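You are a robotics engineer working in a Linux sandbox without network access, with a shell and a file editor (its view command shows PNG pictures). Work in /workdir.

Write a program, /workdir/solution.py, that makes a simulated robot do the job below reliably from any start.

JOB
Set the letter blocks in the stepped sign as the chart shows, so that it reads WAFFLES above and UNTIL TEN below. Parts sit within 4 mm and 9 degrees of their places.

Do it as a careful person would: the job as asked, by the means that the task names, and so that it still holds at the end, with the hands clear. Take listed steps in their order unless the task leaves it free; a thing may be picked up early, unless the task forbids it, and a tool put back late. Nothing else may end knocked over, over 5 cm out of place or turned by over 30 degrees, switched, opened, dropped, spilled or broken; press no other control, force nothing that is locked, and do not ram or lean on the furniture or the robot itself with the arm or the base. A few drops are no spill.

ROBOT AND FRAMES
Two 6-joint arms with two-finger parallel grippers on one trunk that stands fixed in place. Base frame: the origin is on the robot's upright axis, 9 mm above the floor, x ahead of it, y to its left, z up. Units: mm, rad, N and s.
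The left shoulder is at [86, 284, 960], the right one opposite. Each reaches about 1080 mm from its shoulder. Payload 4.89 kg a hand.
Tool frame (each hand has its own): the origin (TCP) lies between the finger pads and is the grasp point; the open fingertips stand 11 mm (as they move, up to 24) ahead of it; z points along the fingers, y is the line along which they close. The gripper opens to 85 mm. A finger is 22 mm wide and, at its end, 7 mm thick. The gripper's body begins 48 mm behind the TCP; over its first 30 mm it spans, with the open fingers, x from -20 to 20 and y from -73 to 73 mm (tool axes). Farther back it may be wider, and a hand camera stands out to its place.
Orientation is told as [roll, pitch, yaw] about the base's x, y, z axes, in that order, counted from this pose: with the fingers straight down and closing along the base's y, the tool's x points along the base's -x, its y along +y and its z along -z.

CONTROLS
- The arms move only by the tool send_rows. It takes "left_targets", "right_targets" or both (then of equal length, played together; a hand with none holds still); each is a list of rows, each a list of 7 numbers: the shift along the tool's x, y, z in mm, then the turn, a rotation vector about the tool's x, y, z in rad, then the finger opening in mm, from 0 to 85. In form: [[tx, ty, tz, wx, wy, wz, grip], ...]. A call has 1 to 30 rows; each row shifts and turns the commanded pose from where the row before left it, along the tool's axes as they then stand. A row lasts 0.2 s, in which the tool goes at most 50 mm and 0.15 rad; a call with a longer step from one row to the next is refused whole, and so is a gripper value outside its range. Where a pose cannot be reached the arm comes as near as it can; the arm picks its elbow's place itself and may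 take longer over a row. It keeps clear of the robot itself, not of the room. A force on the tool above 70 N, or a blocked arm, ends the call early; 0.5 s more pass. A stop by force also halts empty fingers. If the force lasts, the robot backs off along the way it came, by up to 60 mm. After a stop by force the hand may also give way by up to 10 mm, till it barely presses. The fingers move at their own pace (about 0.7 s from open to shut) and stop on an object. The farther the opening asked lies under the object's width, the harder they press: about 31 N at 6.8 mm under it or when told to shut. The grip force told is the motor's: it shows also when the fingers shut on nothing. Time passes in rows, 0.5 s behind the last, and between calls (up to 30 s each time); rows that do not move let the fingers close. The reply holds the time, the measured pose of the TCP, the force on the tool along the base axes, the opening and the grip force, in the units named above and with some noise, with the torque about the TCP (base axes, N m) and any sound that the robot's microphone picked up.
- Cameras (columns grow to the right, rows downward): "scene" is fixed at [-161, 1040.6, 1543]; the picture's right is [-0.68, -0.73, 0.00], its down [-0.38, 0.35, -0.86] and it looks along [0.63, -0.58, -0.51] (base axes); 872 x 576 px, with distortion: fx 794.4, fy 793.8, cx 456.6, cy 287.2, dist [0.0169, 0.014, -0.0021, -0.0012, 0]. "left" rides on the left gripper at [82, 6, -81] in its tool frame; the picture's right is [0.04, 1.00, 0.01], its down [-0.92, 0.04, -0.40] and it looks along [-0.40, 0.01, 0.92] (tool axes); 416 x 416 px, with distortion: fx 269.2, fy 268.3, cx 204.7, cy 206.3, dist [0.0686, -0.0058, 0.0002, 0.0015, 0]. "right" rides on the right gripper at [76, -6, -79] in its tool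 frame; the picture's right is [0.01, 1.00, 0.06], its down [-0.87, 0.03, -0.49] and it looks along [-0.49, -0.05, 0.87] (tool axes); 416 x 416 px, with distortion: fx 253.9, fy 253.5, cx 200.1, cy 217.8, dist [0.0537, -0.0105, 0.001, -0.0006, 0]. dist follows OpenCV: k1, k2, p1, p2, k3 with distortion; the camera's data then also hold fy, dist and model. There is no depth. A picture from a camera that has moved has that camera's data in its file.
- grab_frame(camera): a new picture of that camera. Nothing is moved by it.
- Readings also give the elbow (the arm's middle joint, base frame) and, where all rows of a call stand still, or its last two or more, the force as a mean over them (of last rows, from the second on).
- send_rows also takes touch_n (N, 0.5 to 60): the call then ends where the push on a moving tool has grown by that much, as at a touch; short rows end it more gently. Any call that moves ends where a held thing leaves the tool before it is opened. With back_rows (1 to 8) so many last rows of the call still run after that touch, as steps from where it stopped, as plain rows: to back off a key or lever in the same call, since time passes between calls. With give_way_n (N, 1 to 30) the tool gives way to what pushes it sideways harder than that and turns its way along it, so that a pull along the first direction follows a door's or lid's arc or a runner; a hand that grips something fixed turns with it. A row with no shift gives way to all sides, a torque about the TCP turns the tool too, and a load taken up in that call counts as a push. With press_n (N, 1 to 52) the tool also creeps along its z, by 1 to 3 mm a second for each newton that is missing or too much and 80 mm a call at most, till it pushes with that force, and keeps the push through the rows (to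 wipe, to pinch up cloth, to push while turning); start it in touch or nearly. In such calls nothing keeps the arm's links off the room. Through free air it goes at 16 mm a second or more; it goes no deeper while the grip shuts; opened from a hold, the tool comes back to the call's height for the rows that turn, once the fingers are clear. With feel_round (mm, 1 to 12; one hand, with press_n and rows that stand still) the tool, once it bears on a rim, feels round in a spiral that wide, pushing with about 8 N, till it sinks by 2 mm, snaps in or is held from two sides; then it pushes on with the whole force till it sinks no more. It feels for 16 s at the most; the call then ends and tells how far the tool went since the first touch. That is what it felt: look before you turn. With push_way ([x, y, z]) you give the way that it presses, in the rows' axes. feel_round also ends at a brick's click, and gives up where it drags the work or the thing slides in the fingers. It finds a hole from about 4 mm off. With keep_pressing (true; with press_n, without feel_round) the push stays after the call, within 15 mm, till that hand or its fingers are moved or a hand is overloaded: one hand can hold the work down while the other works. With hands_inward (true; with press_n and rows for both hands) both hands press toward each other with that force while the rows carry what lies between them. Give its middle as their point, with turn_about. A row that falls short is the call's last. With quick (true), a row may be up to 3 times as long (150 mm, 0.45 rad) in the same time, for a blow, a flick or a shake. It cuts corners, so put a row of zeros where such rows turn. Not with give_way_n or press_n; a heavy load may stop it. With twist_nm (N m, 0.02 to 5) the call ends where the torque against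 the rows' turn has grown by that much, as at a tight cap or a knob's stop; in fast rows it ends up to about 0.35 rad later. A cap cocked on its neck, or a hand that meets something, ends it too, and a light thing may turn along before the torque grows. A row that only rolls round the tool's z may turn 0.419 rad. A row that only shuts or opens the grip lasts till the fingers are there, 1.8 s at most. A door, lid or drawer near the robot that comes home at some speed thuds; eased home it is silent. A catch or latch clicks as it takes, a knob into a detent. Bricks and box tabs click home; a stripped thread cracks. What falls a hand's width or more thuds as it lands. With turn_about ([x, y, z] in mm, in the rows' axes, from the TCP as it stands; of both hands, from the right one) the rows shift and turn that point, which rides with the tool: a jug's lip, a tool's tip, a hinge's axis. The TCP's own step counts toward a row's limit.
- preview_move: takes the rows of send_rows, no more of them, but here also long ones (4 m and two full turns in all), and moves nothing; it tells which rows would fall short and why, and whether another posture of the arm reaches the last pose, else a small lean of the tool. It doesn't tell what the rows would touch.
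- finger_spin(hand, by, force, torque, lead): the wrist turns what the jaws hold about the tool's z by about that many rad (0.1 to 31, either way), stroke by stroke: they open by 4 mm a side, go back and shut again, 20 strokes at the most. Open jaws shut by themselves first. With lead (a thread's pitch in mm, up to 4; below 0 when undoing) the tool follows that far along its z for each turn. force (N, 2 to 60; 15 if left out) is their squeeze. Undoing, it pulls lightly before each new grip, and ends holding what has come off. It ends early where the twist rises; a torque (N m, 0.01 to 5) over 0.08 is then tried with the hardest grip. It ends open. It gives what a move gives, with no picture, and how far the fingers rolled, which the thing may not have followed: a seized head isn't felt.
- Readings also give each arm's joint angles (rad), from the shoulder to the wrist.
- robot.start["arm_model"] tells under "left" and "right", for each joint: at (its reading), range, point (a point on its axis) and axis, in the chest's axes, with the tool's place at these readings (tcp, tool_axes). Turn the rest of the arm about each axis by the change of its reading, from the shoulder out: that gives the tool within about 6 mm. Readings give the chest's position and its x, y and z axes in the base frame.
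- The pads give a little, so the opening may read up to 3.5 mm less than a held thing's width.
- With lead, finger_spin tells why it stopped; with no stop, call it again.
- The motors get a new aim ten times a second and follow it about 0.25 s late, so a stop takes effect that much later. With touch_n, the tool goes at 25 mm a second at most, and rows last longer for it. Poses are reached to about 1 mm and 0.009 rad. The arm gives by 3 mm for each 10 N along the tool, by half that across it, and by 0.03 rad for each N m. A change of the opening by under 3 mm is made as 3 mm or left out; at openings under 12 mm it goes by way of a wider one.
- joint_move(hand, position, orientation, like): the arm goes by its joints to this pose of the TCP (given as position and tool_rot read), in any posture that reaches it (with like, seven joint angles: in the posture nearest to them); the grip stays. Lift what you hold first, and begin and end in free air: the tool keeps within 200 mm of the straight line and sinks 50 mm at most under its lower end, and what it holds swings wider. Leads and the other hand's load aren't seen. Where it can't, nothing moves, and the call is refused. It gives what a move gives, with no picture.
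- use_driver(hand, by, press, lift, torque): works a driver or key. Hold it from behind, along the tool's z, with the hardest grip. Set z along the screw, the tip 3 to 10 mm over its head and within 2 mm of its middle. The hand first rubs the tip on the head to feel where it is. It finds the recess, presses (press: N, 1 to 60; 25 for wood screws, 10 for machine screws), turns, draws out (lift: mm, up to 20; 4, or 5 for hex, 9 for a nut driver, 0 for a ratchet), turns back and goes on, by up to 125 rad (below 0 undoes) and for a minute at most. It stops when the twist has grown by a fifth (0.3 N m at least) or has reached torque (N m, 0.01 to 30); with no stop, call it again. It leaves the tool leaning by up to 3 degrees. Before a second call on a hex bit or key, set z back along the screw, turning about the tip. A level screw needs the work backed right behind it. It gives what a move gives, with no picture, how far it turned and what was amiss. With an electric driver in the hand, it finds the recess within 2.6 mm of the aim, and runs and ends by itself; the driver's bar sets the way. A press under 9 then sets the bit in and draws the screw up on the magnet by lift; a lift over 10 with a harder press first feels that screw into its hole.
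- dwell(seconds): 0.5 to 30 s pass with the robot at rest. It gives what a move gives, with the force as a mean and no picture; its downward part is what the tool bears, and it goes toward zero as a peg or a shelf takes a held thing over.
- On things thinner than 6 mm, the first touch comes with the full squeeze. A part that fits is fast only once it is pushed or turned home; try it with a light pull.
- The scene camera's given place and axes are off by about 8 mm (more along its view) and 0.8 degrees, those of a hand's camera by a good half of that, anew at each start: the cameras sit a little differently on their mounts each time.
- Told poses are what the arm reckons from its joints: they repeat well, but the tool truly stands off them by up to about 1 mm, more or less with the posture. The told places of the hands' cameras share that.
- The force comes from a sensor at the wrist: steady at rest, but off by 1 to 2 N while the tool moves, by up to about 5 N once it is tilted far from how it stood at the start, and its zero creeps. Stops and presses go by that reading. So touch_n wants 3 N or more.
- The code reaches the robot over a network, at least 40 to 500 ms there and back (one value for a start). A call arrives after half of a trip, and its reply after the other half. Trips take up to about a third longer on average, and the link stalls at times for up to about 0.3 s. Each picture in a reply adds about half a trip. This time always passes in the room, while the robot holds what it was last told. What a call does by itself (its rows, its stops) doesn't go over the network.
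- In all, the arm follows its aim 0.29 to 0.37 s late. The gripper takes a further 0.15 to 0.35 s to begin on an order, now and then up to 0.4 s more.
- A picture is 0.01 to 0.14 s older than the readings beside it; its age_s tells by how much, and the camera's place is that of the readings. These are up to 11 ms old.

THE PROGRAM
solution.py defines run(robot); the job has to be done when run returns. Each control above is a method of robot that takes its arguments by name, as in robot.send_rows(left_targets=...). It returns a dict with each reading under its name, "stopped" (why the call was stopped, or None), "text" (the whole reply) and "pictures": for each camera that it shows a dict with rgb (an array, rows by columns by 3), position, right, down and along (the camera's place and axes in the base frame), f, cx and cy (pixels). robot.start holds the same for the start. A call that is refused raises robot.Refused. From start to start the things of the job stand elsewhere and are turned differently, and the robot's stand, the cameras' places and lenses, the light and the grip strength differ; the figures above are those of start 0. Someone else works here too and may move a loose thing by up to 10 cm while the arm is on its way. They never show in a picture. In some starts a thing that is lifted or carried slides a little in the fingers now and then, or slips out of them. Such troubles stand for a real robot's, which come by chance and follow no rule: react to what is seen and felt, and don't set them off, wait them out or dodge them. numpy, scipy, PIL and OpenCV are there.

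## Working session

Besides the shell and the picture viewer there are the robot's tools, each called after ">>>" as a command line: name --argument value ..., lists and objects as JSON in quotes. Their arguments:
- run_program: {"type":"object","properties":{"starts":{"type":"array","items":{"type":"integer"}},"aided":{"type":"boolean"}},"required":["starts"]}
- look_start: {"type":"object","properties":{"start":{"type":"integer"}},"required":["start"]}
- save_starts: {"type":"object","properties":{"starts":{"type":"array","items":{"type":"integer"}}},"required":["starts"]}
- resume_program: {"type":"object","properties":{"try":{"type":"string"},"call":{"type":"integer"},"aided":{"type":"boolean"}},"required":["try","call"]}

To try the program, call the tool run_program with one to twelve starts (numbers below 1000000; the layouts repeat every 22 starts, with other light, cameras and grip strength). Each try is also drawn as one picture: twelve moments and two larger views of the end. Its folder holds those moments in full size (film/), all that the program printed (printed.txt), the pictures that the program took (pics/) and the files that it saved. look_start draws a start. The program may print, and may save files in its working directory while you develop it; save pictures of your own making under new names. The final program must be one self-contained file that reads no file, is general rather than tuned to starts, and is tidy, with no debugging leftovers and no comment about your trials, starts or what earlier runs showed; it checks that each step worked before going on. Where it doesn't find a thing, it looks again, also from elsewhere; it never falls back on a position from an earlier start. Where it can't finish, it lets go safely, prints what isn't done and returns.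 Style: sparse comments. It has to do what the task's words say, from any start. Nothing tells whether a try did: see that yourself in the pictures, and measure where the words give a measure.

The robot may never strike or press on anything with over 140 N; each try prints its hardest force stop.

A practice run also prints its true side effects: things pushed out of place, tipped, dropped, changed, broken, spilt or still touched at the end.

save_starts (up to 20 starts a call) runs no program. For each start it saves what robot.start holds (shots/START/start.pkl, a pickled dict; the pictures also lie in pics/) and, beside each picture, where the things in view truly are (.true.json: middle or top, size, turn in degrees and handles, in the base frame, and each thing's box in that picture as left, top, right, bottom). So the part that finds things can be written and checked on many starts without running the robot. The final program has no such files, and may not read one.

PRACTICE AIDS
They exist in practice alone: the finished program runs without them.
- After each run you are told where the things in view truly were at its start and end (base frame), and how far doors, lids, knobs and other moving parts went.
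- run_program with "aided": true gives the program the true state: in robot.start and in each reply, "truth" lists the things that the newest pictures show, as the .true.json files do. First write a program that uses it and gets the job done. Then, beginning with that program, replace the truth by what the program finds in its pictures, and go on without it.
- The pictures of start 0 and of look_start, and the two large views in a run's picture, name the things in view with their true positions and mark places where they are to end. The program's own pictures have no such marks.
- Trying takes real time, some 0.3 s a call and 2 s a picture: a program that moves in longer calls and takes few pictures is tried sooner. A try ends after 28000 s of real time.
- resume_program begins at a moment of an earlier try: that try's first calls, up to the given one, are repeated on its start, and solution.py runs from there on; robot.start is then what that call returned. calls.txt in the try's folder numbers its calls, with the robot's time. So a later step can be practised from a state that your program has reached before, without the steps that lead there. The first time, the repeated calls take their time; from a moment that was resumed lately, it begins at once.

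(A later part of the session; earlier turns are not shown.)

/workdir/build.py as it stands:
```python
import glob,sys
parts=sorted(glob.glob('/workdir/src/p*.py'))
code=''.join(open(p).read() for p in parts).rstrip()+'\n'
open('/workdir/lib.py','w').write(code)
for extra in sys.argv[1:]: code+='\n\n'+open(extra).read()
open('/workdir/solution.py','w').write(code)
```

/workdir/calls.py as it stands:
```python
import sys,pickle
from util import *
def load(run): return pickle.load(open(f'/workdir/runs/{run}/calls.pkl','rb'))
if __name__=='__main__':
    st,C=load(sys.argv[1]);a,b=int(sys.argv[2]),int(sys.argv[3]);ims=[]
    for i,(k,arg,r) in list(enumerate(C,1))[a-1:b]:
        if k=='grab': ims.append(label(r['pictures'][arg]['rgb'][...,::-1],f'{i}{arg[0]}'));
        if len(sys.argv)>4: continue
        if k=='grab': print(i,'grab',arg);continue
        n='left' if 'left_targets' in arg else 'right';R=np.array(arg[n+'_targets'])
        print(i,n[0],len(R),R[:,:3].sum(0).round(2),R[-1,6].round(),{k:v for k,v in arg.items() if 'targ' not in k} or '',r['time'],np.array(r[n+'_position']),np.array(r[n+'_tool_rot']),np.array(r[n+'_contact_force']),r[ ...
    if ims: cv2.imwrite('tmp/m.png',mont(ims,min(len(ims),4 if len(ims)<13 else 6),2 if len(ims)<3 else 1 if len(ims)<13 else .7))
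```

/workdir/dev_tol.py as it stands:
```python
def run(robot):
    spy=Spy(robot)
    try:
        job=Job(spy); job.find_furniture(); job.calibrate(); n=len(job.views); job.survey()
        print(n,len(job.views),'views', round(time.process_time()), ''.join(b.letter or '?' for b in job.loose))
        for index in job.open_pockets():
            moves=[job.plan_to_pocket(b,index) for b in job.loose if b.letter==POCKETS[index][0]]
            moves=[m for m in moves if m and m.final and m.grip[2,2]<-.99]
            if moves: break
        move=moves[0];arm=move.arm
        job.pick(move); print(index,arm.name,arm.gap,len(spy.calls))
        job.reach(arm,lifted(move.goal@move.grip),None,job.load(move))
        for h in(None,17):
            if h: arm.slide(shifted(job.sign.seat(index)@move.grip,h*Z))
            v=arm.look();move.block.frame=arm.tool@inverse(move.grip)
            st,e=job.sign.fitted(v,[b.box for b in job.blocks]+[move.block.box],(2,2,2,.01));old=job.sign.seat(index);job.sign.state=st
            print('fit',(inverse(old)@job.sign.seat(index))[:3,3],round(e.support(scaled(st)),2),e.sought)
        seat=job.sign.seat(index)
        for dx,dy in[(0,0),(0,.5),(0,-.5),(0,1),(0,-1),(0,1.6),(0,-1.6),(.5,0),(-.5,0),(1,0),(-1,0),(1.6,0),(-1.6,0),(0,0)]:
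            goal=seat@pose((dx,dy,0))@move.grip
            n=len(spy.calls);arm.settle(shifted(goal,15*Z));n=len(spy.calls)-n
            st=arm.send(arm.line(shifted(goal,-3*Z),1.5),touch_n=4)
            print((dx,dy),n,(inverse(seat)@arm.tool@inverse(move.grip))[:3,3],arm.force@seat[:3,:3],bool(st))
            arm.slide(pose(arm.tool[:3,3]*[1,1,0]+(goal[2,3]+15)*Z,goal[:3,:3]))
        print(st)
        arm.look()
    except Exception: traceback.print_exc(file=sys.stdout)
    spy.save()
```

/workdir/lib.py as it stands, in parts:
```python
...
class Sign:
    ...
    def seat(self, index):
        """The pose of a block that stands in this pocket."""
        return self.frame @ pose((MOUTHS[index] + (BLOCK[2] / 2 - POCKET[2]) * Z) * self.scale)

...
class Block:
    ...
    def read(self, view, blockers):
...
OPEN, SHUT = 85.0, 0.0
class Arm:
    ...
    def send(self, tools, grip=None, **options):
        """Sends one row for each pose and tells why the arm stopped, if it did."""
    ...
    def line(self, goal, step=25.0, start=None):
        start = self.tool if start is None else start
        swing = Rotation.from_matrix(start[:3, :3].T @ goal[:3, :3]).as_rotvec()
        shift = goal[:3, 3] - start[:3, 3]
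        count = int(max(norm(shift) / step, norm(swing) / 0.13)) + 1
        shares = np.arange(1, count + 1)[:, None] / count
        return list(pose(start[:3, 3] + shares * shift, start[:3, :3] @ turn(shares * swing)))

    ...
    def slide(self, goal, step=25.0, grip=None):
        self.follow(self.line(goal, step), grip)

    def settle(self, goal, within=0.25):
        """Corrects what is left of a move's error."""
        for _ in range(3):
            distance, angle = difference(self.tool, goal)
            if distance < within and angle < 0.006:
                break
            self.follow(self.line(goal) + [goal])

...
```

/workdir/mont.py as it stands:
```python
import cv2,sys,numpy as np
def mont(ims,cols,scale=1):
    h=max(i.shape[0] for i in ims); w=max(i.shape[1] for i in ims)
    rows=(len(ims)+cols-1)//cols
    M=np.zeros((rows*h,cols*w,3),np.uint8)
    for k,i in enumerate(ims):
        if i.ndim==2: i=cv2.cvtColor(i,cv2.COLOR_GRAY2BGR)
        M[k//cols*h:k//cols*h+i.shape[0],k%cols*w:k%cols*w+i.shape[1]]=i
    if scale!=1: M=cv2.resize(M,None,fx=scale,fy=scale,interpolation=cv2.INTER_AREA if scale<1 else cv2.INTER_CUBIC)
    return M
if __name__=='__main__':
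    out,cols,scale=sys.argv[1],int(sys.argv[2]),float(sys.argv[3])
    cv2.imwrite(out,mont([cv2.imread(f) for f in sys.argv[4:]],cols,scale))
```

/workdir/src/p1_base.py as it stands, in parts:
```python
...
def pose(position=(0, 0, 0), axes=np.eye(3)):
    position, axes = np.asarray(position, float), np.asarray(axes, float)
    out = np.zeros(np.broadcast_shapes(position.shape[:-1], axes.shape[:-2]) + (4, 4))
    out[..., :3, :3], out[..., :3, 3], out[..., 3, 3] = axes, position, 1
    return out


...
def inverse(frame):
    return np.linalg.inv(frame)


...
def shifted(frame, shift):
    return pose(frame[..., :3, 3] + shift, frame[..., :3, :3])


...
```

View /workdir/tmp/m.png

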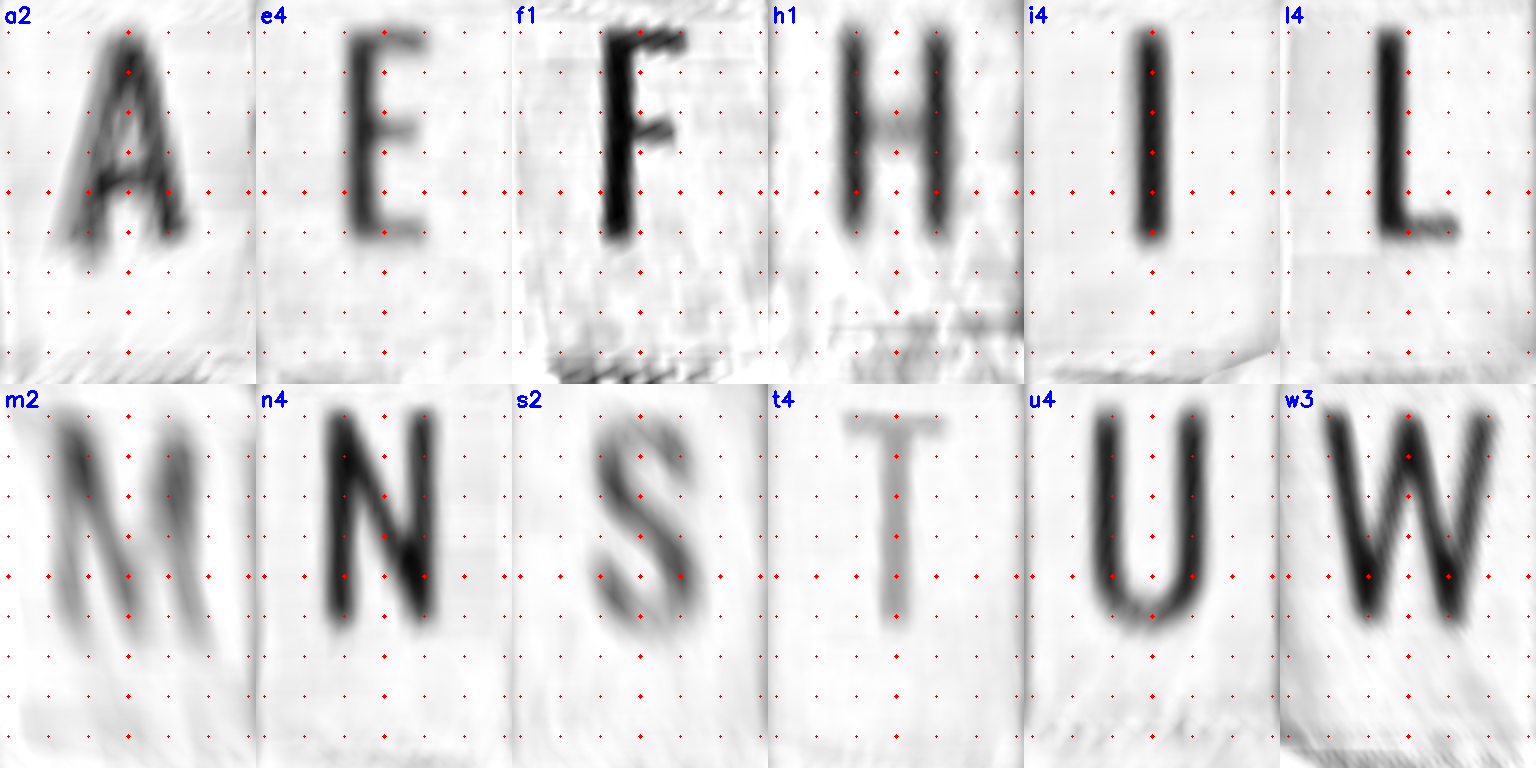

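```bash
cd /workdir; ls -la runs/009_start6 runs/008_start14 | head -30; ls runs/009_start6/pics | tail -5; cat runs/009_start6/pics/$(ls runs/009_start6/pics | grep -v true | grep json | tail -1) | head -c 900; tail -3 runs/009_start6/printed.txt
```

```text
runs/008_start14:
total 15680
drwxr-xr-x  4 agent agent     4096 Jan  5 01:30 .
drwxr-xr-x 20 agent agent     4096 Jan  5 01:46 ..
-rw-r--r--  1 agent agent     1357 Jan  1  1970 calls.txt
drwxr-xr-x  2 agent agent     4096 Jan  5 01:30 film
-rw-r--r--  1 agent agent  1356153 Jan  1  1970 film.png
-rw-r--r--  1 agent agent 14621140 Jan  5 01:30 log.pkl
drwxr-xr-x  2 agent agent     4096 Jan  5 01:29 pics
-rw-r--r--  1 agent agent      143 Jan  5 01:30 printed.txt
-rw-r--r--  1 agent agent    47389 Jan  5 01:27 solution.py

runs/009_start6:
total 1352
drwxr-xr-x  4 agent agent    4096 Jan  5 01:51 .
drwxr-xr-x 20 agent agent    4096 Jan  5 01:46 ..
-rw-r--r--  1 agent agent    3084 Jan  1  1970 calls.txt
drwxr-xr-x  2 agent agent    4096 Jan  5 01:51 film
-rw-r--r--  1 agent agent 1279911 Jan  1  1970 film.png
drwxr-xr-x  2 agent agent    4096 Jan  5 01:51 pics
-rw-r--r--  1 agent agent    1048 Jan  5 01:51 printed.txt
-rw-r--r--  1 agent agent   74835 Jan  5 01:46 solution.py
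095_left.png
098_left.json
098_left.png
175_left.json
175_left.png
{"position": [839.6, 96.4, 901.1], "right": [0.9657, -0.2532, 0.0575], "down": [-0.2516, -0.8572, 0.4495], "along": [-0.0645, -0.4486, -0.8914], "f": 269.3, "cx": 195.5, "cy": 219.1, "fy": 269.4, "dist": [0.0712, -0.0214, -0.0015, -0.0002, 0], "model": "radial", "age_s": 0.093}(-1.6, 0) 3 [-1.19 -0.47  0.59] [0.17 0.15 1.  ] True
(0, 0) 3 [-0.25  0.08 10.19] [-0.61 -0.05 -0.6 ] True
stopped in row 7 (left hand): the force on the tool changed by as much as was asked; the commanded pose now lies on the row's line, as far along as the tool got
```

```bash
cd /workdir && ls runs/009_start6/pics/*.png | wc -l; ls runs/009_start6/pics/*.png | head -6; sed -n '70,80p' runs/009_start6/calls.txt
cat > dev_spy.py <<'EOF'
import pickle, time, traceback, sys
np.set_printoptions(precision=2, suppress=True, linewidth=200)
def bare(r):
    r=dict(r); r['pictures']={k:{a:b for a,b in p.items() if a!='rgb'} for k,p in r.get('pictures',{}).items()}; return r
class Spy:
    def __init__(s, robot):
        s.r=robot; s.start=robot.start; s.Refused=robot.Refused; s.calls=[]; s.last=robot.start
    def send_rows(s, **k):
        s.last=s.r.send_rows(**k); s.calls.append(('send',k,bare(s.last)))
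        if 'short' in s.last['text']: print('SHORT',len(s.calls),[l for l in s.last['text'].split('\n') if 'short' in l])
        return s.last
    def grab_frame(s, camera):
        r=s.r.grab_frame(camera=camera); s.calls.append(('grab',camera,bare(r))); return r
    def save(s):
        if not hasattr(s.r,'replay'): pickle.dump((bare(s.start),s.calls),open('calls.pkl','wb'))
EOF
python3 - <<'EOF'
s=open('dev_tol.py').read()
a=s.index("        for dx,dy in[");b=s.index("        print(st)")
s=s[:a]+"""        for dx,dy in[(0,0),(0,1),(0,-1),(0,2),(0,-2),(1,0),(-1,0),(2,0),(-2,0),(0,0)]:
            goal=seat@pose((dx,dy,0))@move.grip
            n=len(spy.calls);arm.settle(shifted(goal,15*Z));n=len(spy.calls)-n
            st=arm.send(arm.line(shifted(goal,-3*Z),1.5),touch_n=14)
            print((dx,dy),n,(inverse(seat)@arm.tool@inverse(move.grip))[:3,3],arm.force@seat[:3,:3],bool(st))
            arm.slide(pose(arm.tool[:3,3]*[1,1,0]+(goal[2,3]+15)*Z,goal[:3,:3]))
"""+s[b:]
open('dev_tol.py','w').write(s)
s=open('calls.py').read()
s=s.replace("def load(run): return pickle.load(open(f'/workdir/runs/{run}/calls.pkl','rb'))","""def load(run):
    import glob
    st,C=pickle.load(open(f'/workdir/runs/{run}/calls.pkl','rb'))
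    F=sorted([f for f in glob.glob(f'/workdir/runs/{run}/pics/*.png') if '/000_' not in f],key=lambda f:int(f.split('/')[-1].split('_')[0]))
    G=[c for c in C if c[0]=='grab'];assert len(G)==len(F),(len(G),len(F))
    for c,f in zip(G,F): c[2]['pictures'][c[1]]['rgb']=np.ascontiguousarray(cv2.imread(f)[...,::-1])
    return st,C""")
open('calls.py','w').write(s)
EOF
python3 build.py dev_spy.py dev_tol.py
```

```text
34
runs/009_start6/pics/000_left.png
runs/009_start6/pics/000_right.png
runs/009_start6/pics/000_scene.png
runs/009_start6/pics/001_left.png
runs/009_start6/pics/002_right.png
runs/009_start6/pics/004_left.png
70 181.0 s send_rows
71 182.8 s send_rows
72 184.2 s send_rows
73 186.6 s send_rows
74 186.7 s grab_frame
75 187.9 s send_rows
76 188.1 s grab_frame
77 189.3 s send_rows
78 190.5 s send_rows
79 191.7 s send_rows
80 193.5 s send_rows
```

>>> run_program --starts '[6,9,12]'

```text
start 6: the program ran to its end; ended at 277 s after 136 calls; force stops 0; side effects: ls block9 is still touched; picture: runs/010_start6/film.png
truly, at the start (base frame, mm): stepped sign middle [864.0, 82.0, 772.0], turned -104.0 degrees; letter n block middle [1047.0, 298.0, 765.0], turned -145.0 degrees; letter f block middle [725.0, 36.0, 765.0], turned 124.0 degrees; letter s block middle [744.0, 256.0, 765.0], turned -59.0 degrees; letter f block middle [675.0, 110.0, 765.0], turned -30.0 degrees; letter l block middle [701.0, 190.0, 765.0], turned -36.0 degrees; letter w block middle [957.0, 466.0, 765.0], turned -76.0 degrees; letter t block middle [679.0, 340.0, 765.0], turned -132.0 degrees; letter t block middle [777.0, 158.0, 765.0], turned -74.0 degrees; letter a block middle [709.0, -391.0, 765.0], turned -87.0 degrees; letter n block middle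 [794.0, -334.0, 765.0], turned 19.0 degrees; letter l block middle [1005.0, -162.0, 765.0], turned 152.0 degrees; letter e block middle [670.0, -30.0, 765.0], turned 102.0 degrees; letter i block middle [934.0, -176.0, 765.0], turned -121.0 degrees; letter u block middle [973.0, 42.0, 765.0], turned -8.0 degrees; letter e block middle [644.0, -121.0, 765.0], turned -79.0 degrees
truly, at the end (base frame, mm): stepped sign middle [864.0, 82.0, 772.0], turned -104.0 degrees; letter n block middle [1047.0, 298.0, 765.0], turned -145.0 degrees; letter f block middle [725.0, 36.0, 765.0], turned 124.0 degrees; letter f block middle [675.0, 110.0, 765.0], turned -30.0 degrees; letter l block middle [701.0, 190.0, 765.0], turned -36.0 degrees; letter w block middle [957.0, 466.0, 765.0], turned -76.0 degrees; letter t block middle [679.0, 340.0, 765.0], turned -132.0 degrees; letter t block middle [819.0, 15.0, 794.0], turned -103.0 degrees; letter a block middle [709.0, -391.0, 765.0], turned -87.0 degrees; letter n block middle [794.0, -334.0, 765.0], turned 19.0 degrees; letter l block middle [1005.0, -162.0, 765.0], turned 152.0 degrees; letter e block middle [670.0, -30.0, 765.0], turned 102.0 degrees; letter i block middle [934.0, -176.0, 765.0], turned -121.0 degrees; letter u block middle [973.0, 42.0, 765.0], turned -8.0 degrees; letter e block middle [644.0, -121.0, 765.0], turned -79.0 degrees; letter rack middle [805.0, -209.0, 748.0], turned -91.0 degrees
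14 32 views 25 FTISFLHNEEWMLANPT
6 left 11.5 81
fit [ 0.62 -0.48  0.16] 0.99 228
fit [ 0.11  0.21 -0.03] 0.95 193
(0, 0) 3 [-0.41 -0.12 -0.79] [-1.12 -0.47  4.5 ] False
(0, 1) 3 [-0.14  0.48 -0.99] [-1.11 -1.4   4.  ] False
(0, -1) 3 [-0.31 -0.37 -0.99] [-2.47  2.6   4.4 ] False
(0, 2) 3 [-0.26  2.16 10.91] [0.2  0.46 0.4 ] True
(0, -2) 3 [-0.51 -0.88 -0.99] [-0.69  3.33  4.2 ] False
(1, 0) 3 [ 1.35 -0.25 10.81] [-0.34  0.12  0.8 ] True
(-1, 0) 3 [-1.32 -0.78 -0.99] [-0.53 -1.67  4.7 ] False
(2, 0) 3 [ 2.53  0.28 10.71] [-0.57  1.1   1.1 ] True
(-2, 0) 3 [-1.55 -0.6  -0.99] [ 2.78 -3.86  5.4 ] False
(0, 0) 3 [-0.34 -0.12  9.31] [-0.95  0.08  1.1 ] True
stopped in row 10 (left hand): the force on the tool changed by as much as was asked; the commanded pose now lies on the row's line, as far along as the tool got

start 9: the program ran to its end; ended at 303 s after 146 calls; force stops 0; side effects: ls block14 is still touched; picture: runs/010_start9/film.png
truly, at the start (base frame, mm): stepped sign middle [688.0, 429.0, 777.0], turned -55.0 degrees; letter n block middle [367.0, 641.0, 771.0], turned -138.0 degrees; letter f block middle [681.0, 664.0, 771.0], turned 85.0 degrees; letter s block middle [391.0, 562.0, 771.0], turned -4.0 degrees; letter f block middle [648.0, 348.0, 771.0], turned -175.0 degrees; letter l block middle [415.0, 802.0, 771.0], turned 149.0 degrees; letter w block middle [608.0, 765.0, 771.0], turned -126.0 degrees; letter t block middle [779.0, 469.0, 771.0], turned 78.0 degrees; letter t block middle [514.0, 459.0, 771.0], turned -94.0 degrees; letter a block middle [595.0, 264.0, 771.0], turned 58.0 degrees; letter n block middle [747.0, 37.0, 771.0], turned -117.0 degrees; letter l block middle [598.0, 393.0, 771.0],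 turned -144.0 degrees; letter e block middle [911.0, 233.0, 771.0], turned 179.0 degrees; letter i block middle [737.0, 571.0, 771.0], turned 86.0 degrees; letter u block middle [953.0, 400.0, 771.0], turned 87.0 degrees; letter e block middle [838.0, -22.0, 771.0], turned 168.0 degrees
truly, at the end (base frame, mm): stepped sign middle [687.0, 428.0, 777.0], turned -56.0 degrees; letter n block middle [367.0, 641.0, 771.0], turned -138.0 degrees; letter f block middle [681.0, 664.0, 771.0], turned 85.0 degrees; letter s block middle [391.0, 562.0, 771.0], turned -4.0 degrees; letter f block middle [648.0, 348.0, 771.0], turned -175.0 degrees; letter l block middle [415.0, 802.0, 771.0], turned 149.0 degrees; letter w block middle [608.0, 765.0, 771.0], turned -126.0 degrees; letter t block middle [779.0, 469.0, 771.0], turned 78.0 degrees; letter t block middle [514.0, 459.0, 771.0], turned -94.0 degrees; letter a block middle [595.0, 264.0, 771.0], turned 58.0 degrees; letter n block middle [748.0, 295.0, 799.0], turned -55.0 degrees; letter l block middle [598.0, 393.0, 771.0], turned -144.0 degrees; letter e block middle [911.0, 233.0, 771.0], turned 179.0 degrees; letter i block middle [737.0, 571.0, 771.0], turned 86.0 degrees; letter u block middle [953.0, 400.0, 771.0], turned 87.0 degrees; letter e block middle [838.0, -22.0, 771.0], turned 168.0 degrees
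SHORT 67 ['right hand out of reach, approached as far as the arm can: row 17 (row 17: the arm would meet the other arm; short by 36.0 mm and 0.087 rad)']
While looking: the right hand did not arrive (it fell short)
14 35 views 28 TLFIFNEUHMTESNWAPL
8 left 11.2 90
fit [ 0.13 -0.24 -0.13] 0.99 153
fit [-0.19  0.09  0.07] 0.97 117
(0, 0) 3 [ 0.08 -0.13 -0.42] [-0.84 -1.73  4.9 ] False
(0, 1) 3 [0.35 0.73 8.98] [-0.67 -0.26  0.1 ] True
(0, -1) 3 [ 0.02 -0.45 -0.42] [-0.72 -1.21  6.9 ] False
(0, 2) 3 [0.69 0.87 9.18] [ 0.04 -3.44  1.9 ] True
(0, -2) 3 [ 0.08 -1.87 -0.32] [-1.14  2.38  7.1 ] False
(1, 0) 3 [ 1.18  0.33 11.08] [-0.07 -0.8   0.9 ] True
(-1, 0) 3 [-0.99  0.31 10.78] [ 0.02 -0.5   0.4 ] True
(2, 0) 3 [ 1.45  0.35 10.88] [-0.43 -0.8   1.3 ] True
(-2, 0) 3 [-1.39 -0.07 11.18] [ 0.35 -0.37  0.3 ] True
(0, 0) 3 [ 0.66 -0.47 10.98] [ 0.21 -0.39  1.6 ] True
stopped in row 9 (left hand): the force on the tool changed by as much as was asked; the commanded pose now lies on the row's line, as far along as the tool got

start 12: the program ran to its end; ended at 331 s after 150 calls; force stops 0; side effects: ls block13 is still touched; picture: runs/010_start12/film.png
truly, at the start (base frame, mm): stepped sign middle [848.0, 47.0, 769.0], turned -87.0 degrees; letter n block middle [901.0, 470.0, 762.0], turned -129.0 degrees; letter f block middle [628.0, 11.0, 762.0], turned 87.0 degrees; letter s block middle [939.0, 227.0, 762.0], turned -121.0 degrees; letter f block middle [667.0, 127.0, 762.0], turned -157.0 degrees; letter l block middle [728.0, -35.0, 762.0], turned 38.0 degrees; letter w block middle [659.0, 340.0, 762.0], turned 178.0 degrees; letter t block middle [687.0, 467.0, 762.0], turned -169.0 degrees; letter t block middle [939.0, 300.0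, 762.0], turned -61.0 degrees; letter a block middle [680.0, -436.0, 762.0], turned 115.0 degrees; letter n block middle [618.0, -266.0, 762.0], turned -159.0 degrees; letter l block middle [757.0, 69.0, 762.0], turned 113.0 degrees; letter e block middle [1043.0, -193.0, 762.0], turned -31.0 degrees; letter i block middle [926.0, 61.0, 762.0], turned 114.0 degrees; letter u block middle [699.0, -75.0, 762.0], turned 1.0 degrees; letter e block middle [921.0, -289.0, 762.0], turned 69.0 degrees
truly, at the end (base frame, mm): stepped sign middle [848.0, 47.0, 769.0], turned -87.0 degrees; letter n block middle [901.0, 470.0, 762.0], turned -129.0 degrees; letter f block middle [628.0, 11.0, 762.0], turned 87.0 degrees; letter s block middle [939.0, 227.0, 762.0], turned -121.0 degrees; letter f block middle [667.0, 127.0, 762.0], turned -157.0 degrees; letter l block middle [728.0, -35.0, 762.0], turned 38.0 degrees; letter w block middle [659.0, 340.0, 762.0], turned 178.0 degrees; letter t block middle [687.0, 467.0, 762.0], turned -169.0 degrees; letter t block middle [939.0, 300.0, 762.0], turned -61.0 degrees; letter a block middle [680.0, -436.0, 762.0], turned 115.0 degrees; letter n block middle [618.0, -266.0, 762.0], turned -159.0 degrees; letter l block middle [757.0, 69.0, 762.0], turned 113.0 degrees; letter e block middle [1043.0, -193.0, 762.0], turned -31.0 degrees; letter i block middle [926.0, 61.0, 762.0], turned 114.0 degrees; letter u block middle [699.0, -75.0, 762.0], turned 1.0 degrees; letter e block middle [823.0, 8.0, 786.0], turned -87.0 degrees
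truly, parts that move: lobby door handle turns from 0 (shut) to 45 (open) degrees: -0 at the start, -0 to -0 on the way, -0 at the end
14 34 views 34 STLIUFLFNPTEEMWAHN
7 right 11.5 87
fit [ 0.22 -0.56 -0.11] 0.95 162
fit [-0.06  0.32 -0.37] 0.87 102
(0, 0) 3 [-0.   -0.02  0.82] [ 1.69 -1.9   8.1 ] False
(0, 1) 3 [0.04 0.57 0.92] [ 0.45 -2.63  7.6 ] False
(0, -1) 3 [-0.22 -0.3   0.92] [ 1.67 -0.6   7.3 ] False
(0, 2) 3 [-0.19  2.7  12.62] [ 0.36 -0.72  1.2 ] True
(0, -2) 3 [-0.24 -0.46  1.02] [1.37 1.22 8.3 ] False
(1, 0) 3 [ 0.09 -0.08  0.82] [-0.47  0.53  6.9 ] False
(-1, 0) 3 [-0.65 -0.02  1.12] [ 1.13 -1.27  6.9 ] False
(2, 0) 3 [ 1.63 -0.05 12.62] [0.83 0.45 0.1 ] True
(-2, 0) 3 [-0.98  0.25  0.72] [ 5.85 -1.04  8.7 ] False
(0, 0) 3 [-0.19  0.16  0.72] [ 1.42 -1.38  8.3 ] False
None
```

```bash
cd /workdir; python3 calls.py 010_start6 73 101
```

```text
Traceback (most recent call last):
  File "/workdir/calls.py", line 11, in <module>
    st,C=load(sys.argv[1]);a,b=int(sys.argv[2]),int(sys.argv[3]);ims=[]
         ~~~~^^^^^^^^^^^^^
  File "/workdir/calls.py", line 5, in load
    st,C=pickle.load(open(f'/workdir/runs/{run}/calls.pkl','rb'))
                     ~~~~^^^^^^^^^^^^^^^^^^^^^^^^^^^^^^^^^^^^^^^
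FileNotFoundError: [Errno 2] No such file or directory: '/workdir/runs/010_start6/calls.pkl'
```

View /workdir/tmp/m.png

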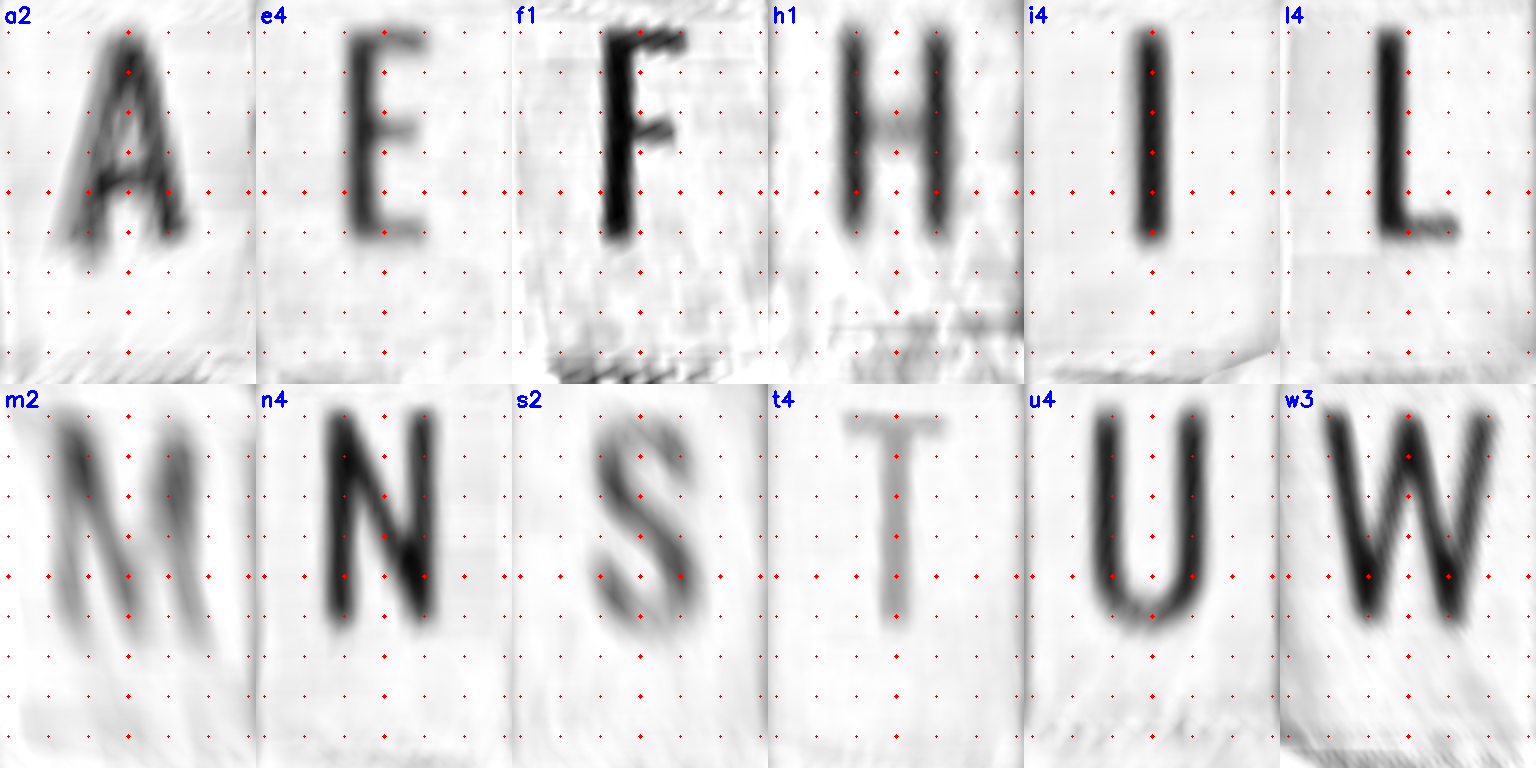

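```bash
cd /workdir && sed -i "s/if not hasattr(s.r,'replay'): /if type(s.r).__name__!='Replay': /" dev_spy.py && sed -n '81,90p' runs/010_start6/calls.txt; ls runs/010_start6/pics/*.png | tail -5; python3 mont.py tmp/m.png 4 1.1 $(ls runs/010_start6/pics/*.png | tail -4) $(ls runs/010_start9/pics/*.png | tail -4) $(ls runs/010_start12/pics/*.png | tail -4)
cat > dev_fine.py <<'EOF'
def run(robot):
    spy=Spy(robot)
    try:
        arm=Arm(spy,'left');arm.grip=SHUT
        T=shifted(arm.tool,4*Z)
        def show(t):
            d=inverse(T)@arm.tool;print(t,d[:3,3],Rotation.from_matrix(d[:3,:3]).as_rotvec()*1000)
        arm.slide(T);show('go')
        for i in range(4): arm.send([arm.tool]);show('zero')
        for i in range(6): arm.send([T]);show('corr')
        for i in range(6): arm.send([shifted(arm.tool,(-1)**i*3*Z)]);show('z')
        for i in range(4): arm.send([shifted(arm.tool,(-1)**i*.3*Z)]);show('z.3')
    except Exception: traceback.print_exc(file=sys.stdout)
    spy.save()
EOF
python3 build.py dev_spy.py dev_fine.py
```

```text
81 197.7 s send_rows
82 200.1 s send_rows
83 200.2 s grab_frame
84 201.5 s send_rows
85 201.6 s grab_frame
86 202.9 s send_rows
87 204.1 s send_rows
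88 205.2 s send_rows
89 208.4 s send_rows
90 209.4 s send_rows
runs/010_start6/pics/093_left.png
runs/010_start6/pics/095_left.png
runs/010_start6/pics/105_left.png
runs/010_start6/pics/108_left.png
runs/010_start6/pics/164_left.png
```

View /workdir/tmp/m.png

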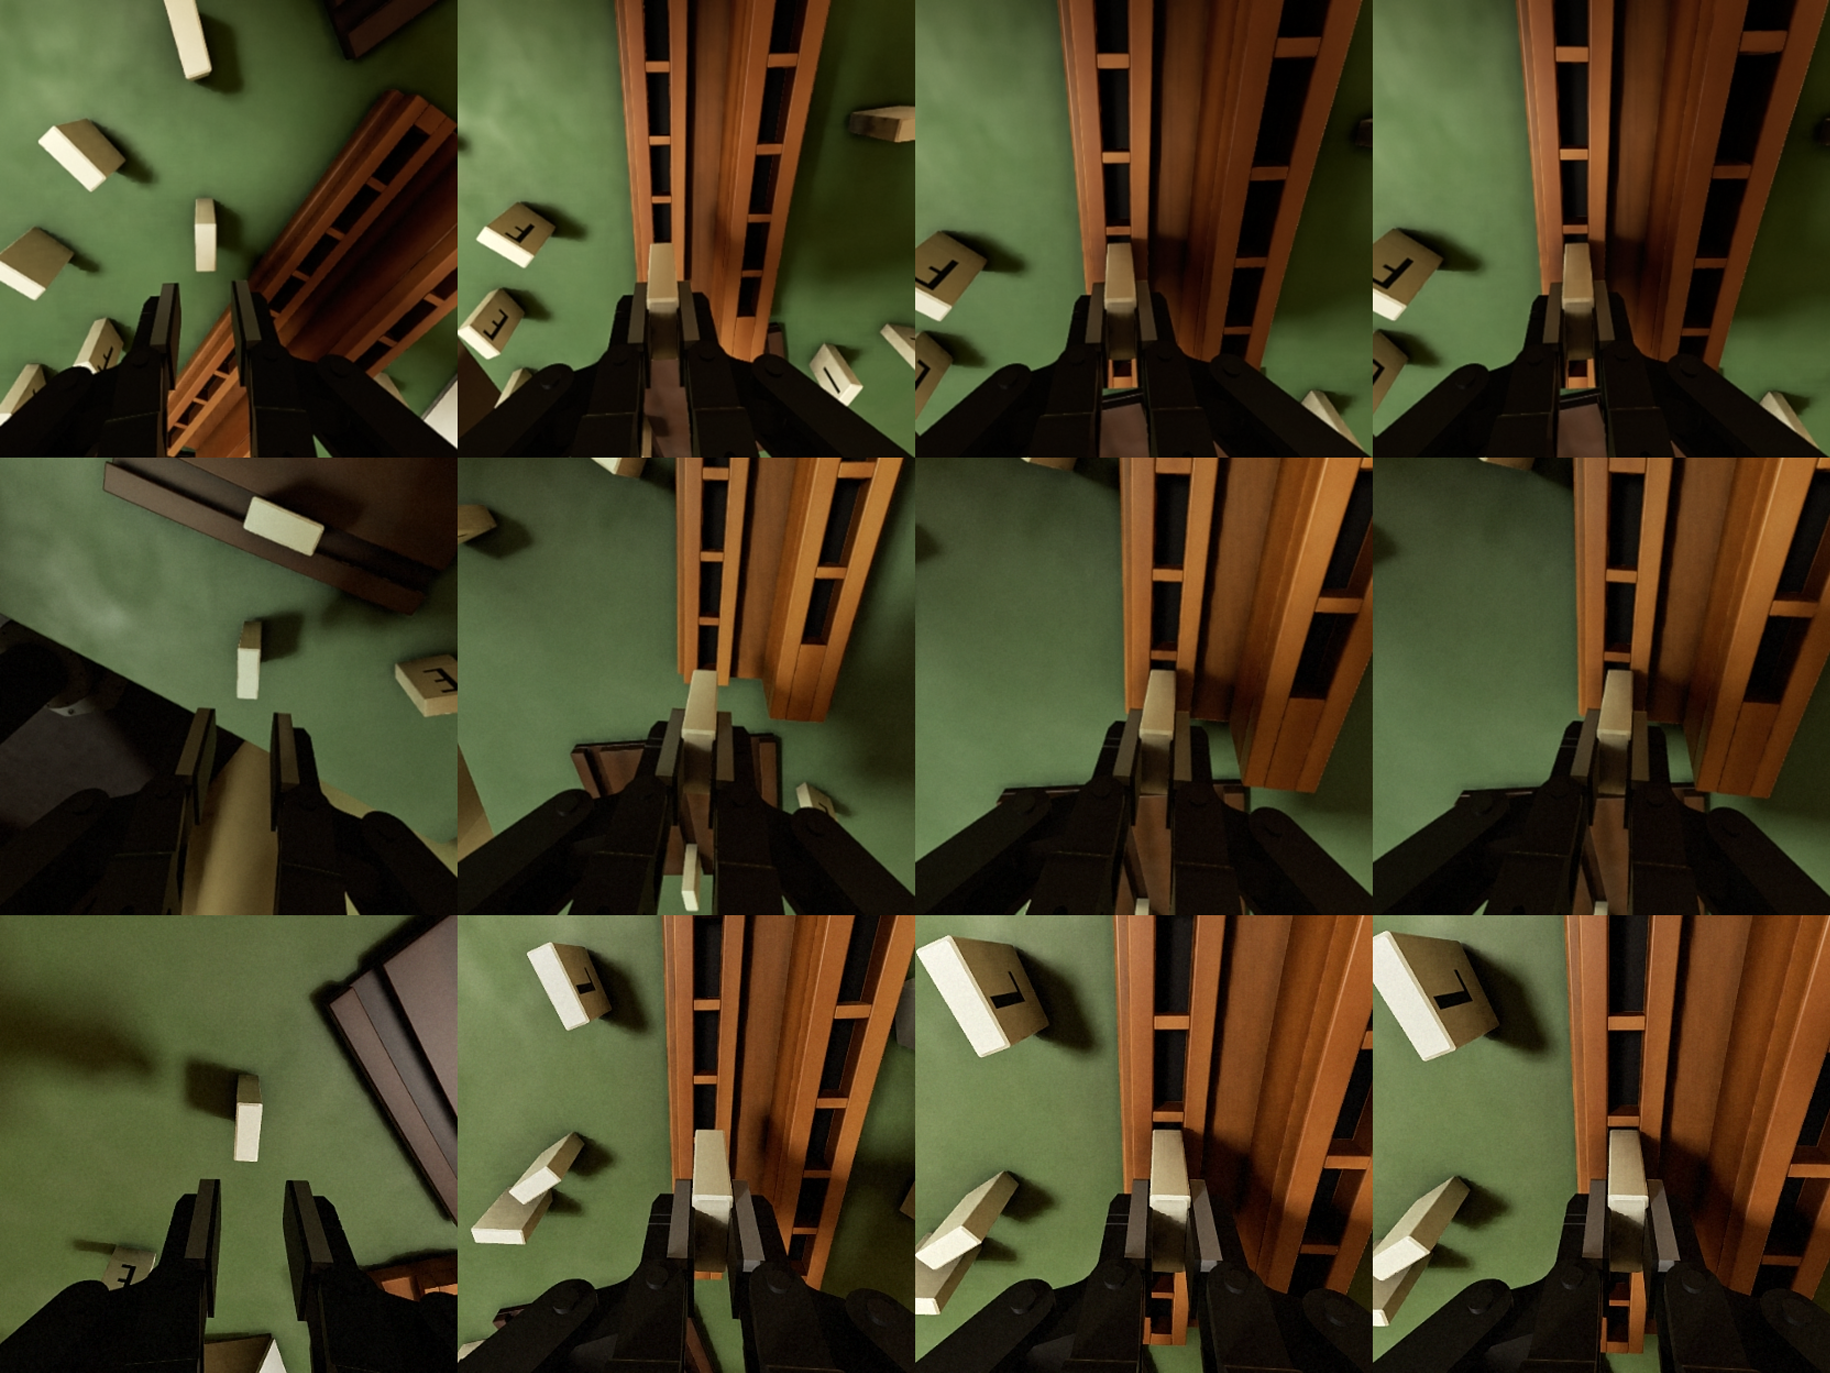

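>>> resume_program --try "010_start6" --call 85 --aided true

```text
start 6: the program ran to its end; ended at 222 s after 22 calls; force stops 0; side effects: ls block9 is still touched; picture: runs/011_start6/film.png
truly, at the start (base frame, mm): stepped sign middle [864.0, 82.0, 772.0], turned -104.0 degrees; letter n block middle [1047.0, 298.0, 765.0], turned -145.0 degrees; letter f block middle [725.0, 36.0, 765.0], turned 124.0 degrees; letter s block middle [744.0, 256.0, 765.0], turned -59.0 degrees; letter f block middle [675.0, 110.0, 765.0], turned -30.0 degrees; letter l block middle [701.0, 190.0, 765.0], turned -36.0 degrees; letter w block middle [957.0, 466.0, 765.0], turned -76.0 degrees; letter t block middle [679.0, 340.0, 765.0], turned -132.0 degrees; letter t block middle [777.0, 158.0, 765.0], turned -74.0 degrees; letter a block middle [709.0, -391.0, 765.0], turned -87.0 degrees; letter n block middle [794.0, -334.0, 765.0], turned 19.0 degrees; letter l block middle [1005.0, -162.0, 765.0], turned 152.0 degrees; letter e block middle [670.0, -30.0, 765.0], turned 102.0 degrees; letter i block middle [934.0, -176.0, 765.0], turned -121.0 degrees; letter u block middle [973.0, 42.0, 765.0], turned -8.0 degrees; letter e block middle [644.0, -121.0, 765.0], turned -79.0 degrees
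truly, at the end (base frame, mm): stepped sign middle [864.0, 82.0, 772.0], turned -104.0 degrees; letter n block middle [1047.0, 298.0, 765.0], turned -145.0 degrees; letter f block middle [725.0, 36.0, 765.0], turned 124.0 degrees; letter f block middle [675.0, 110.0, 765.0], turned -30.0 degrees; letter l block middle [701.0, 190.0, 765.0], turned -36.0 degrees; letter w block middle [957.0, 466.0, 765.0], turned -76.0 degrees; letter t block middle [679.0, 340.0, 765.0], turned -132.0 degrees; letter t block middle [819.0, 16.0, 800.0], turned -104.0 degrees; letter a block middle [709.0, -391.0, 765.0], turned -87.0 degrees; letter n block middle [794.0, -334.0, 765.0], turned 19.0 degrees; letter l block middle [1005.0, -162.0, 765.0], turned 152.0 degrees; letter e block middle [670.0, -30.0, 765.0], turned 102.0 degrees; letter i block middle [934.0, -176.0, 765.0], turned -121.0 degrees; letter u block middle [973.0, 42.0, 765.0], turned -8.0 degrees; letter e block middle [644.0, -121.0, 765.0], turned -79.0 degrees; letter rack middle [805.0, -209.0, 748.0], turned -91.0 degrees
go [-0.07  0.12 -0.3 ] [-0.  0.  0.]
zero [-0.07  0.12 -0.1 ] [-0.  0.  0.]
zero [-0.07  0.12 -0.2 ] [-0.  0.  0.]
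zero [-0.07  0.12 -0.2 ] [-0.  0.  0.]
zero [-0.07  0.12 -0.2 ] [-0.  0.  0.]
corr [-0.07  0.12 -0.2 ] [-0.  0.  0.]
corr [-0.07  0.12 -0.2 ] [-0.  0.  0.]
corr [0.12 0.07 1.1 ] [-0.  0.  0.]
corr [-0.07  0.12 -1.  ] [-0.  0.  0.]
corr [0.12 0.07 0.  ] [-0.  0.  0.]
corr [ 0.12  0.07 -0.1 ] [-0.  0.  0.]
z [ 0.25 -0.26 -2.9 ] [-0.  0.  0.]
z [ 0.17 -0.15  0.4 ] [-0.  0.  0.]
z [ 0.06 -0.21 -2.8 ] [-0.  0.  0.]
z [ 0.1  -0.02  0.3 ] [-0.  0.  0.]
z [ 0.06 -0.21 -3.1 ] [-0.  0.  0.]
z [ 0.15 -0.24  0.3 ] [-0.  0.  0.]
z.3 [ 0.17 -0.14  0.2 ] [-0.  0.  0.]
z.3 [ 0.15 -0.24  0.2 ] [-0.  0.  0.]
z.3 [ 0.15 -0.24  0.2 ] [-0.  0.  0.]
z.3 [ 0.15 -0.24  0.2 ] [-0.  0.  0.]
```

```bash
cd /workdir && cat > dev_fine.py <<'EOF'
def run(robot):
    spy=Spy(robot)
    try:
        arm=Arm(spy,'left');arm.grip=SHUT
        T=shifted(arm.tool,-17*Z)
        for mode in(0,1):
          for dx,dy in[(0,0),(1,0),(-1,0),(0,1.2),(1,-1),(-2,0),(2,1),(0,-2.5),(-2,2),(0,0)]:
            goal=T@pose((dx,dy,0));arm.slide(shifted(goal,17*Z));t=spy.last['time']
            if mode==0:
                arm.slide(shifted(goal,13.5*Z))
                st=arm.send([arm.tool]*3,press_n=9,feel_round=3)
            else:
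                arm.send(arm.line(shifted(goal,10.5*Z),2),touch_n=6)
                c=arm.tool;a=np.arange(1,25)*np.pi/3
                st=arm.send([c]*3+[c@pose((r*np.cos(b),r*np.sin(b),0)) for b,r in zip(a,np.linspace(1,2.5,24))]+[c]*2,press_n=5)
            d=inverse(T)@arm.tool
            print(mode,(dx,dy),d[:3,3],arm.force@T[:3,:3],round(spy.last['time']-t,1),(st or '')[:30])
            if (dx,dy)==(2,1): print([l for l in spy.last['text'].split('\n') if not l.startswith(('left_','right_','chest','time'))])
            arm.slide(shifted(arm.tool,(d[2,3]+19)*Z))
    except Exception: traceback.print_exc(file=sys.stdout)
    spy.save()
EOF
python3 build.py dev_spy.py dev_fine.py; ls runs/011_start6
```

```text
calls.pkl
calls.txt
film
film.png
pics
printed.txt
solution.py
```

>>> resume_program --try "010_start6" --call 85 --aided true

```text
start 6: the program ran to its end; ended at 453 s after 89 calls; force stops 0; side effects: ls block9 is still touched; picture: runs/012_start6/film.png
truly, at the start (base frame, mm): stepped sign middle [864.0, 82.0, 772.0], turned -104.0 degrees; letter n block middle [1047.0, 298.0, 765.0], turned -145.0 degrees; letter f block middle [725.0, 36.0, 765.0], turned 124.0 degrees; letter s block middle [744.0, 256.0, 765.0], turned -59.0 degrees; letter f block middle [675.0, 110.0, 765.0], turned -30.0 degrees; letter l block middle [701.0, 190.0, 765.0], turned -36.0 degrees; letter w block middle [957.0, 466.0, 765.0], turned -76.0 degrees; letter t block middle [679.0, 340.0, 765.0], turned -132.0 degrees; letter t block middle [777.0, 158.0, 765.0], turned -74.0 degrees; letter a block middle [709.0, -391.0, 765.0], turned -87.0 degrees; letter n block middle [794.0, -334.0, 765.0], turned 19.0 degrees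; letter l block middle [1005.0, -162.0, 765.0], turned 152.0 degrees; letter e block middle [670.0, -30.0, 765.0], turned 102.0 degrees; letter i block middle [934.0, -176.0, 765.0], turned -121.0 degrees; letter u block middle [973.0, 42.0, 765.0], turned -8.0 degrees; letter e block middle [644.0, -121.0, 765.0], turned -79.0 degrees
truly, at the end (base frame, mm): stepped sign middle [862.0, 83.0, 772.0], turned -105.0 degrees; letter n block middle [1047.0, 298.0, 765.0], turned -145.0 degrees; letter f block middle [725.0, 36.0, 765.0], turned 124.0 degrees; letter f block middle [675.0, 110.0, 765.0], turned -30.0 degrees; letter l block middle [701.0, 190.0, 765.0], turned -36.0 degrees; letter w block middle [957.0, 466.0, 765.0], turned -76.0 degrees; letter t block middle [679.0, 340.0, 765.0], turned -132.0 degrees; letter t block middle [819.0, 16.0, 795.0], turned -103.0 degrees; letter a block middle [709.0, -391.0, 765.0], turned -87.0 degrees; letter n block middle [794.0, -334.0, 765.0], turned 19.0 degrees; letter l block middle [1005.0, -162.0, 765.0], turned 152.0 degrees; letter e block middle [670.0, -30.0, 765.0], turned 102.0 degrees; letter i block middle [934.0, -176.0, 765.0], turned -121.0 degrees; letter u block middle [973.0, 42.0, 765.0], turned -8.0 degrees; letter e block middle [644.0, -121.0, 765.0], turned -79.0 degrees; letter rack middle [805.0, -209.0, 748.0], turned -91.0 degrees
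0 (0, 0) [ 0.25 -1.5   0.9 ] [-0.17  0.56  0.5 ] 8.8 stopped in row 3 (left hand): 
0 (1, 0) [-0.85 -0.52  0.7 ] [ 0.82  0.42 -0.4 ] 9.4 stopped in row 3 (left hand): 
0 (-1, 0) [-0.27  0.58  1.  ] [ 1.09  0.66 -1.09] 4.4 stopped in row 3 (left hand): 
0 (0, 1.2) [ 0.   -1.24  1.  ] [-2.47  1.14 -8.21] 19.7 
0 (1, -1) [ 0.27 -1.41  0.7 ] [ 3.85 -2.46 -7.39] 19.4 
0 (-2, 0) [-0.31 -2.09  0.79] [ 0.65  0.56 -0.8 ] 7.1 stopped in row 3 (left hand): 
0 (2, 1) [ 0.76 -1.94  0.9 ] [ 0.25  0.15 -1.4 ] 6.5 stopped in row 3 (left hand): 
["left joints allow a turn about the tool's z of: [1.571, -4.538]", 'the left tool went since the first touch: [-3.2, 0.2, -11.8]', 'stopped in row 3 (left hand): it sank and bears again, or is held from two sides; the commanded pose is now the measured one']
0 (0, -2.5) [ 0.14 -4.05  0.79] [ 5.75  2.83 -4.37] 19.1 
0 (-2, 2) [ -1.18   5.57 -10.79] [ 2.08 -1.72 -8.1 ] 18.6 
0 (0, 0) [ 0.6  -3.86  1.09] [ 0.44  0.1  -1.3 ] 6.6 stopped in row 3 (left hand): 
1 (0, 0) [  0.26   0.48 -10.7 ] [ 2.57 -0.51 -5.59] 8.2 
1 (1, 0) [  1.84  -0.62 -10.69] [ 1.   -1.46 -6.3 ] 8.2 
1 (-1, 0) [ -0.88   0.45 -10.9 ] [ 0.81 -1.41 -6.3 ] 8.2 
1 (0, 1.2) [  0.57   0.92 -10.7 ] [ 2.31 -0.75 -5.99] 8.2 
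1 (1, -1) [ 0.79 -2.75 -5.7 ] [ 0.88 -4.84 -2.01] 8.1 
1 (-2, 0) [ -1.22  -0.08 -10.71] [ 1.44 -1.36 -6.4 ] 8.1 
1 (2, 1) [  2.42   0.88 -10.79] [ 1.4  -0.23 -3.89] 8.1 
["left joints allow a turn about the tool's z of: [1.571, -4.538]"]
1 (0, -2.5) [ 0.23 -3.25  1.09] [ 1.16 -3.77 -4.9 ] 8.2 
1 (-2, 2) [ -1.01   2.44 -10.7 ] [ 1.04 -0.03 -5.2 ] 8.0 
1 (0, 0) [  0.46  -0.39 -10.7 ] [ 1.32 -1.44 -5.6 ] 8.1
```

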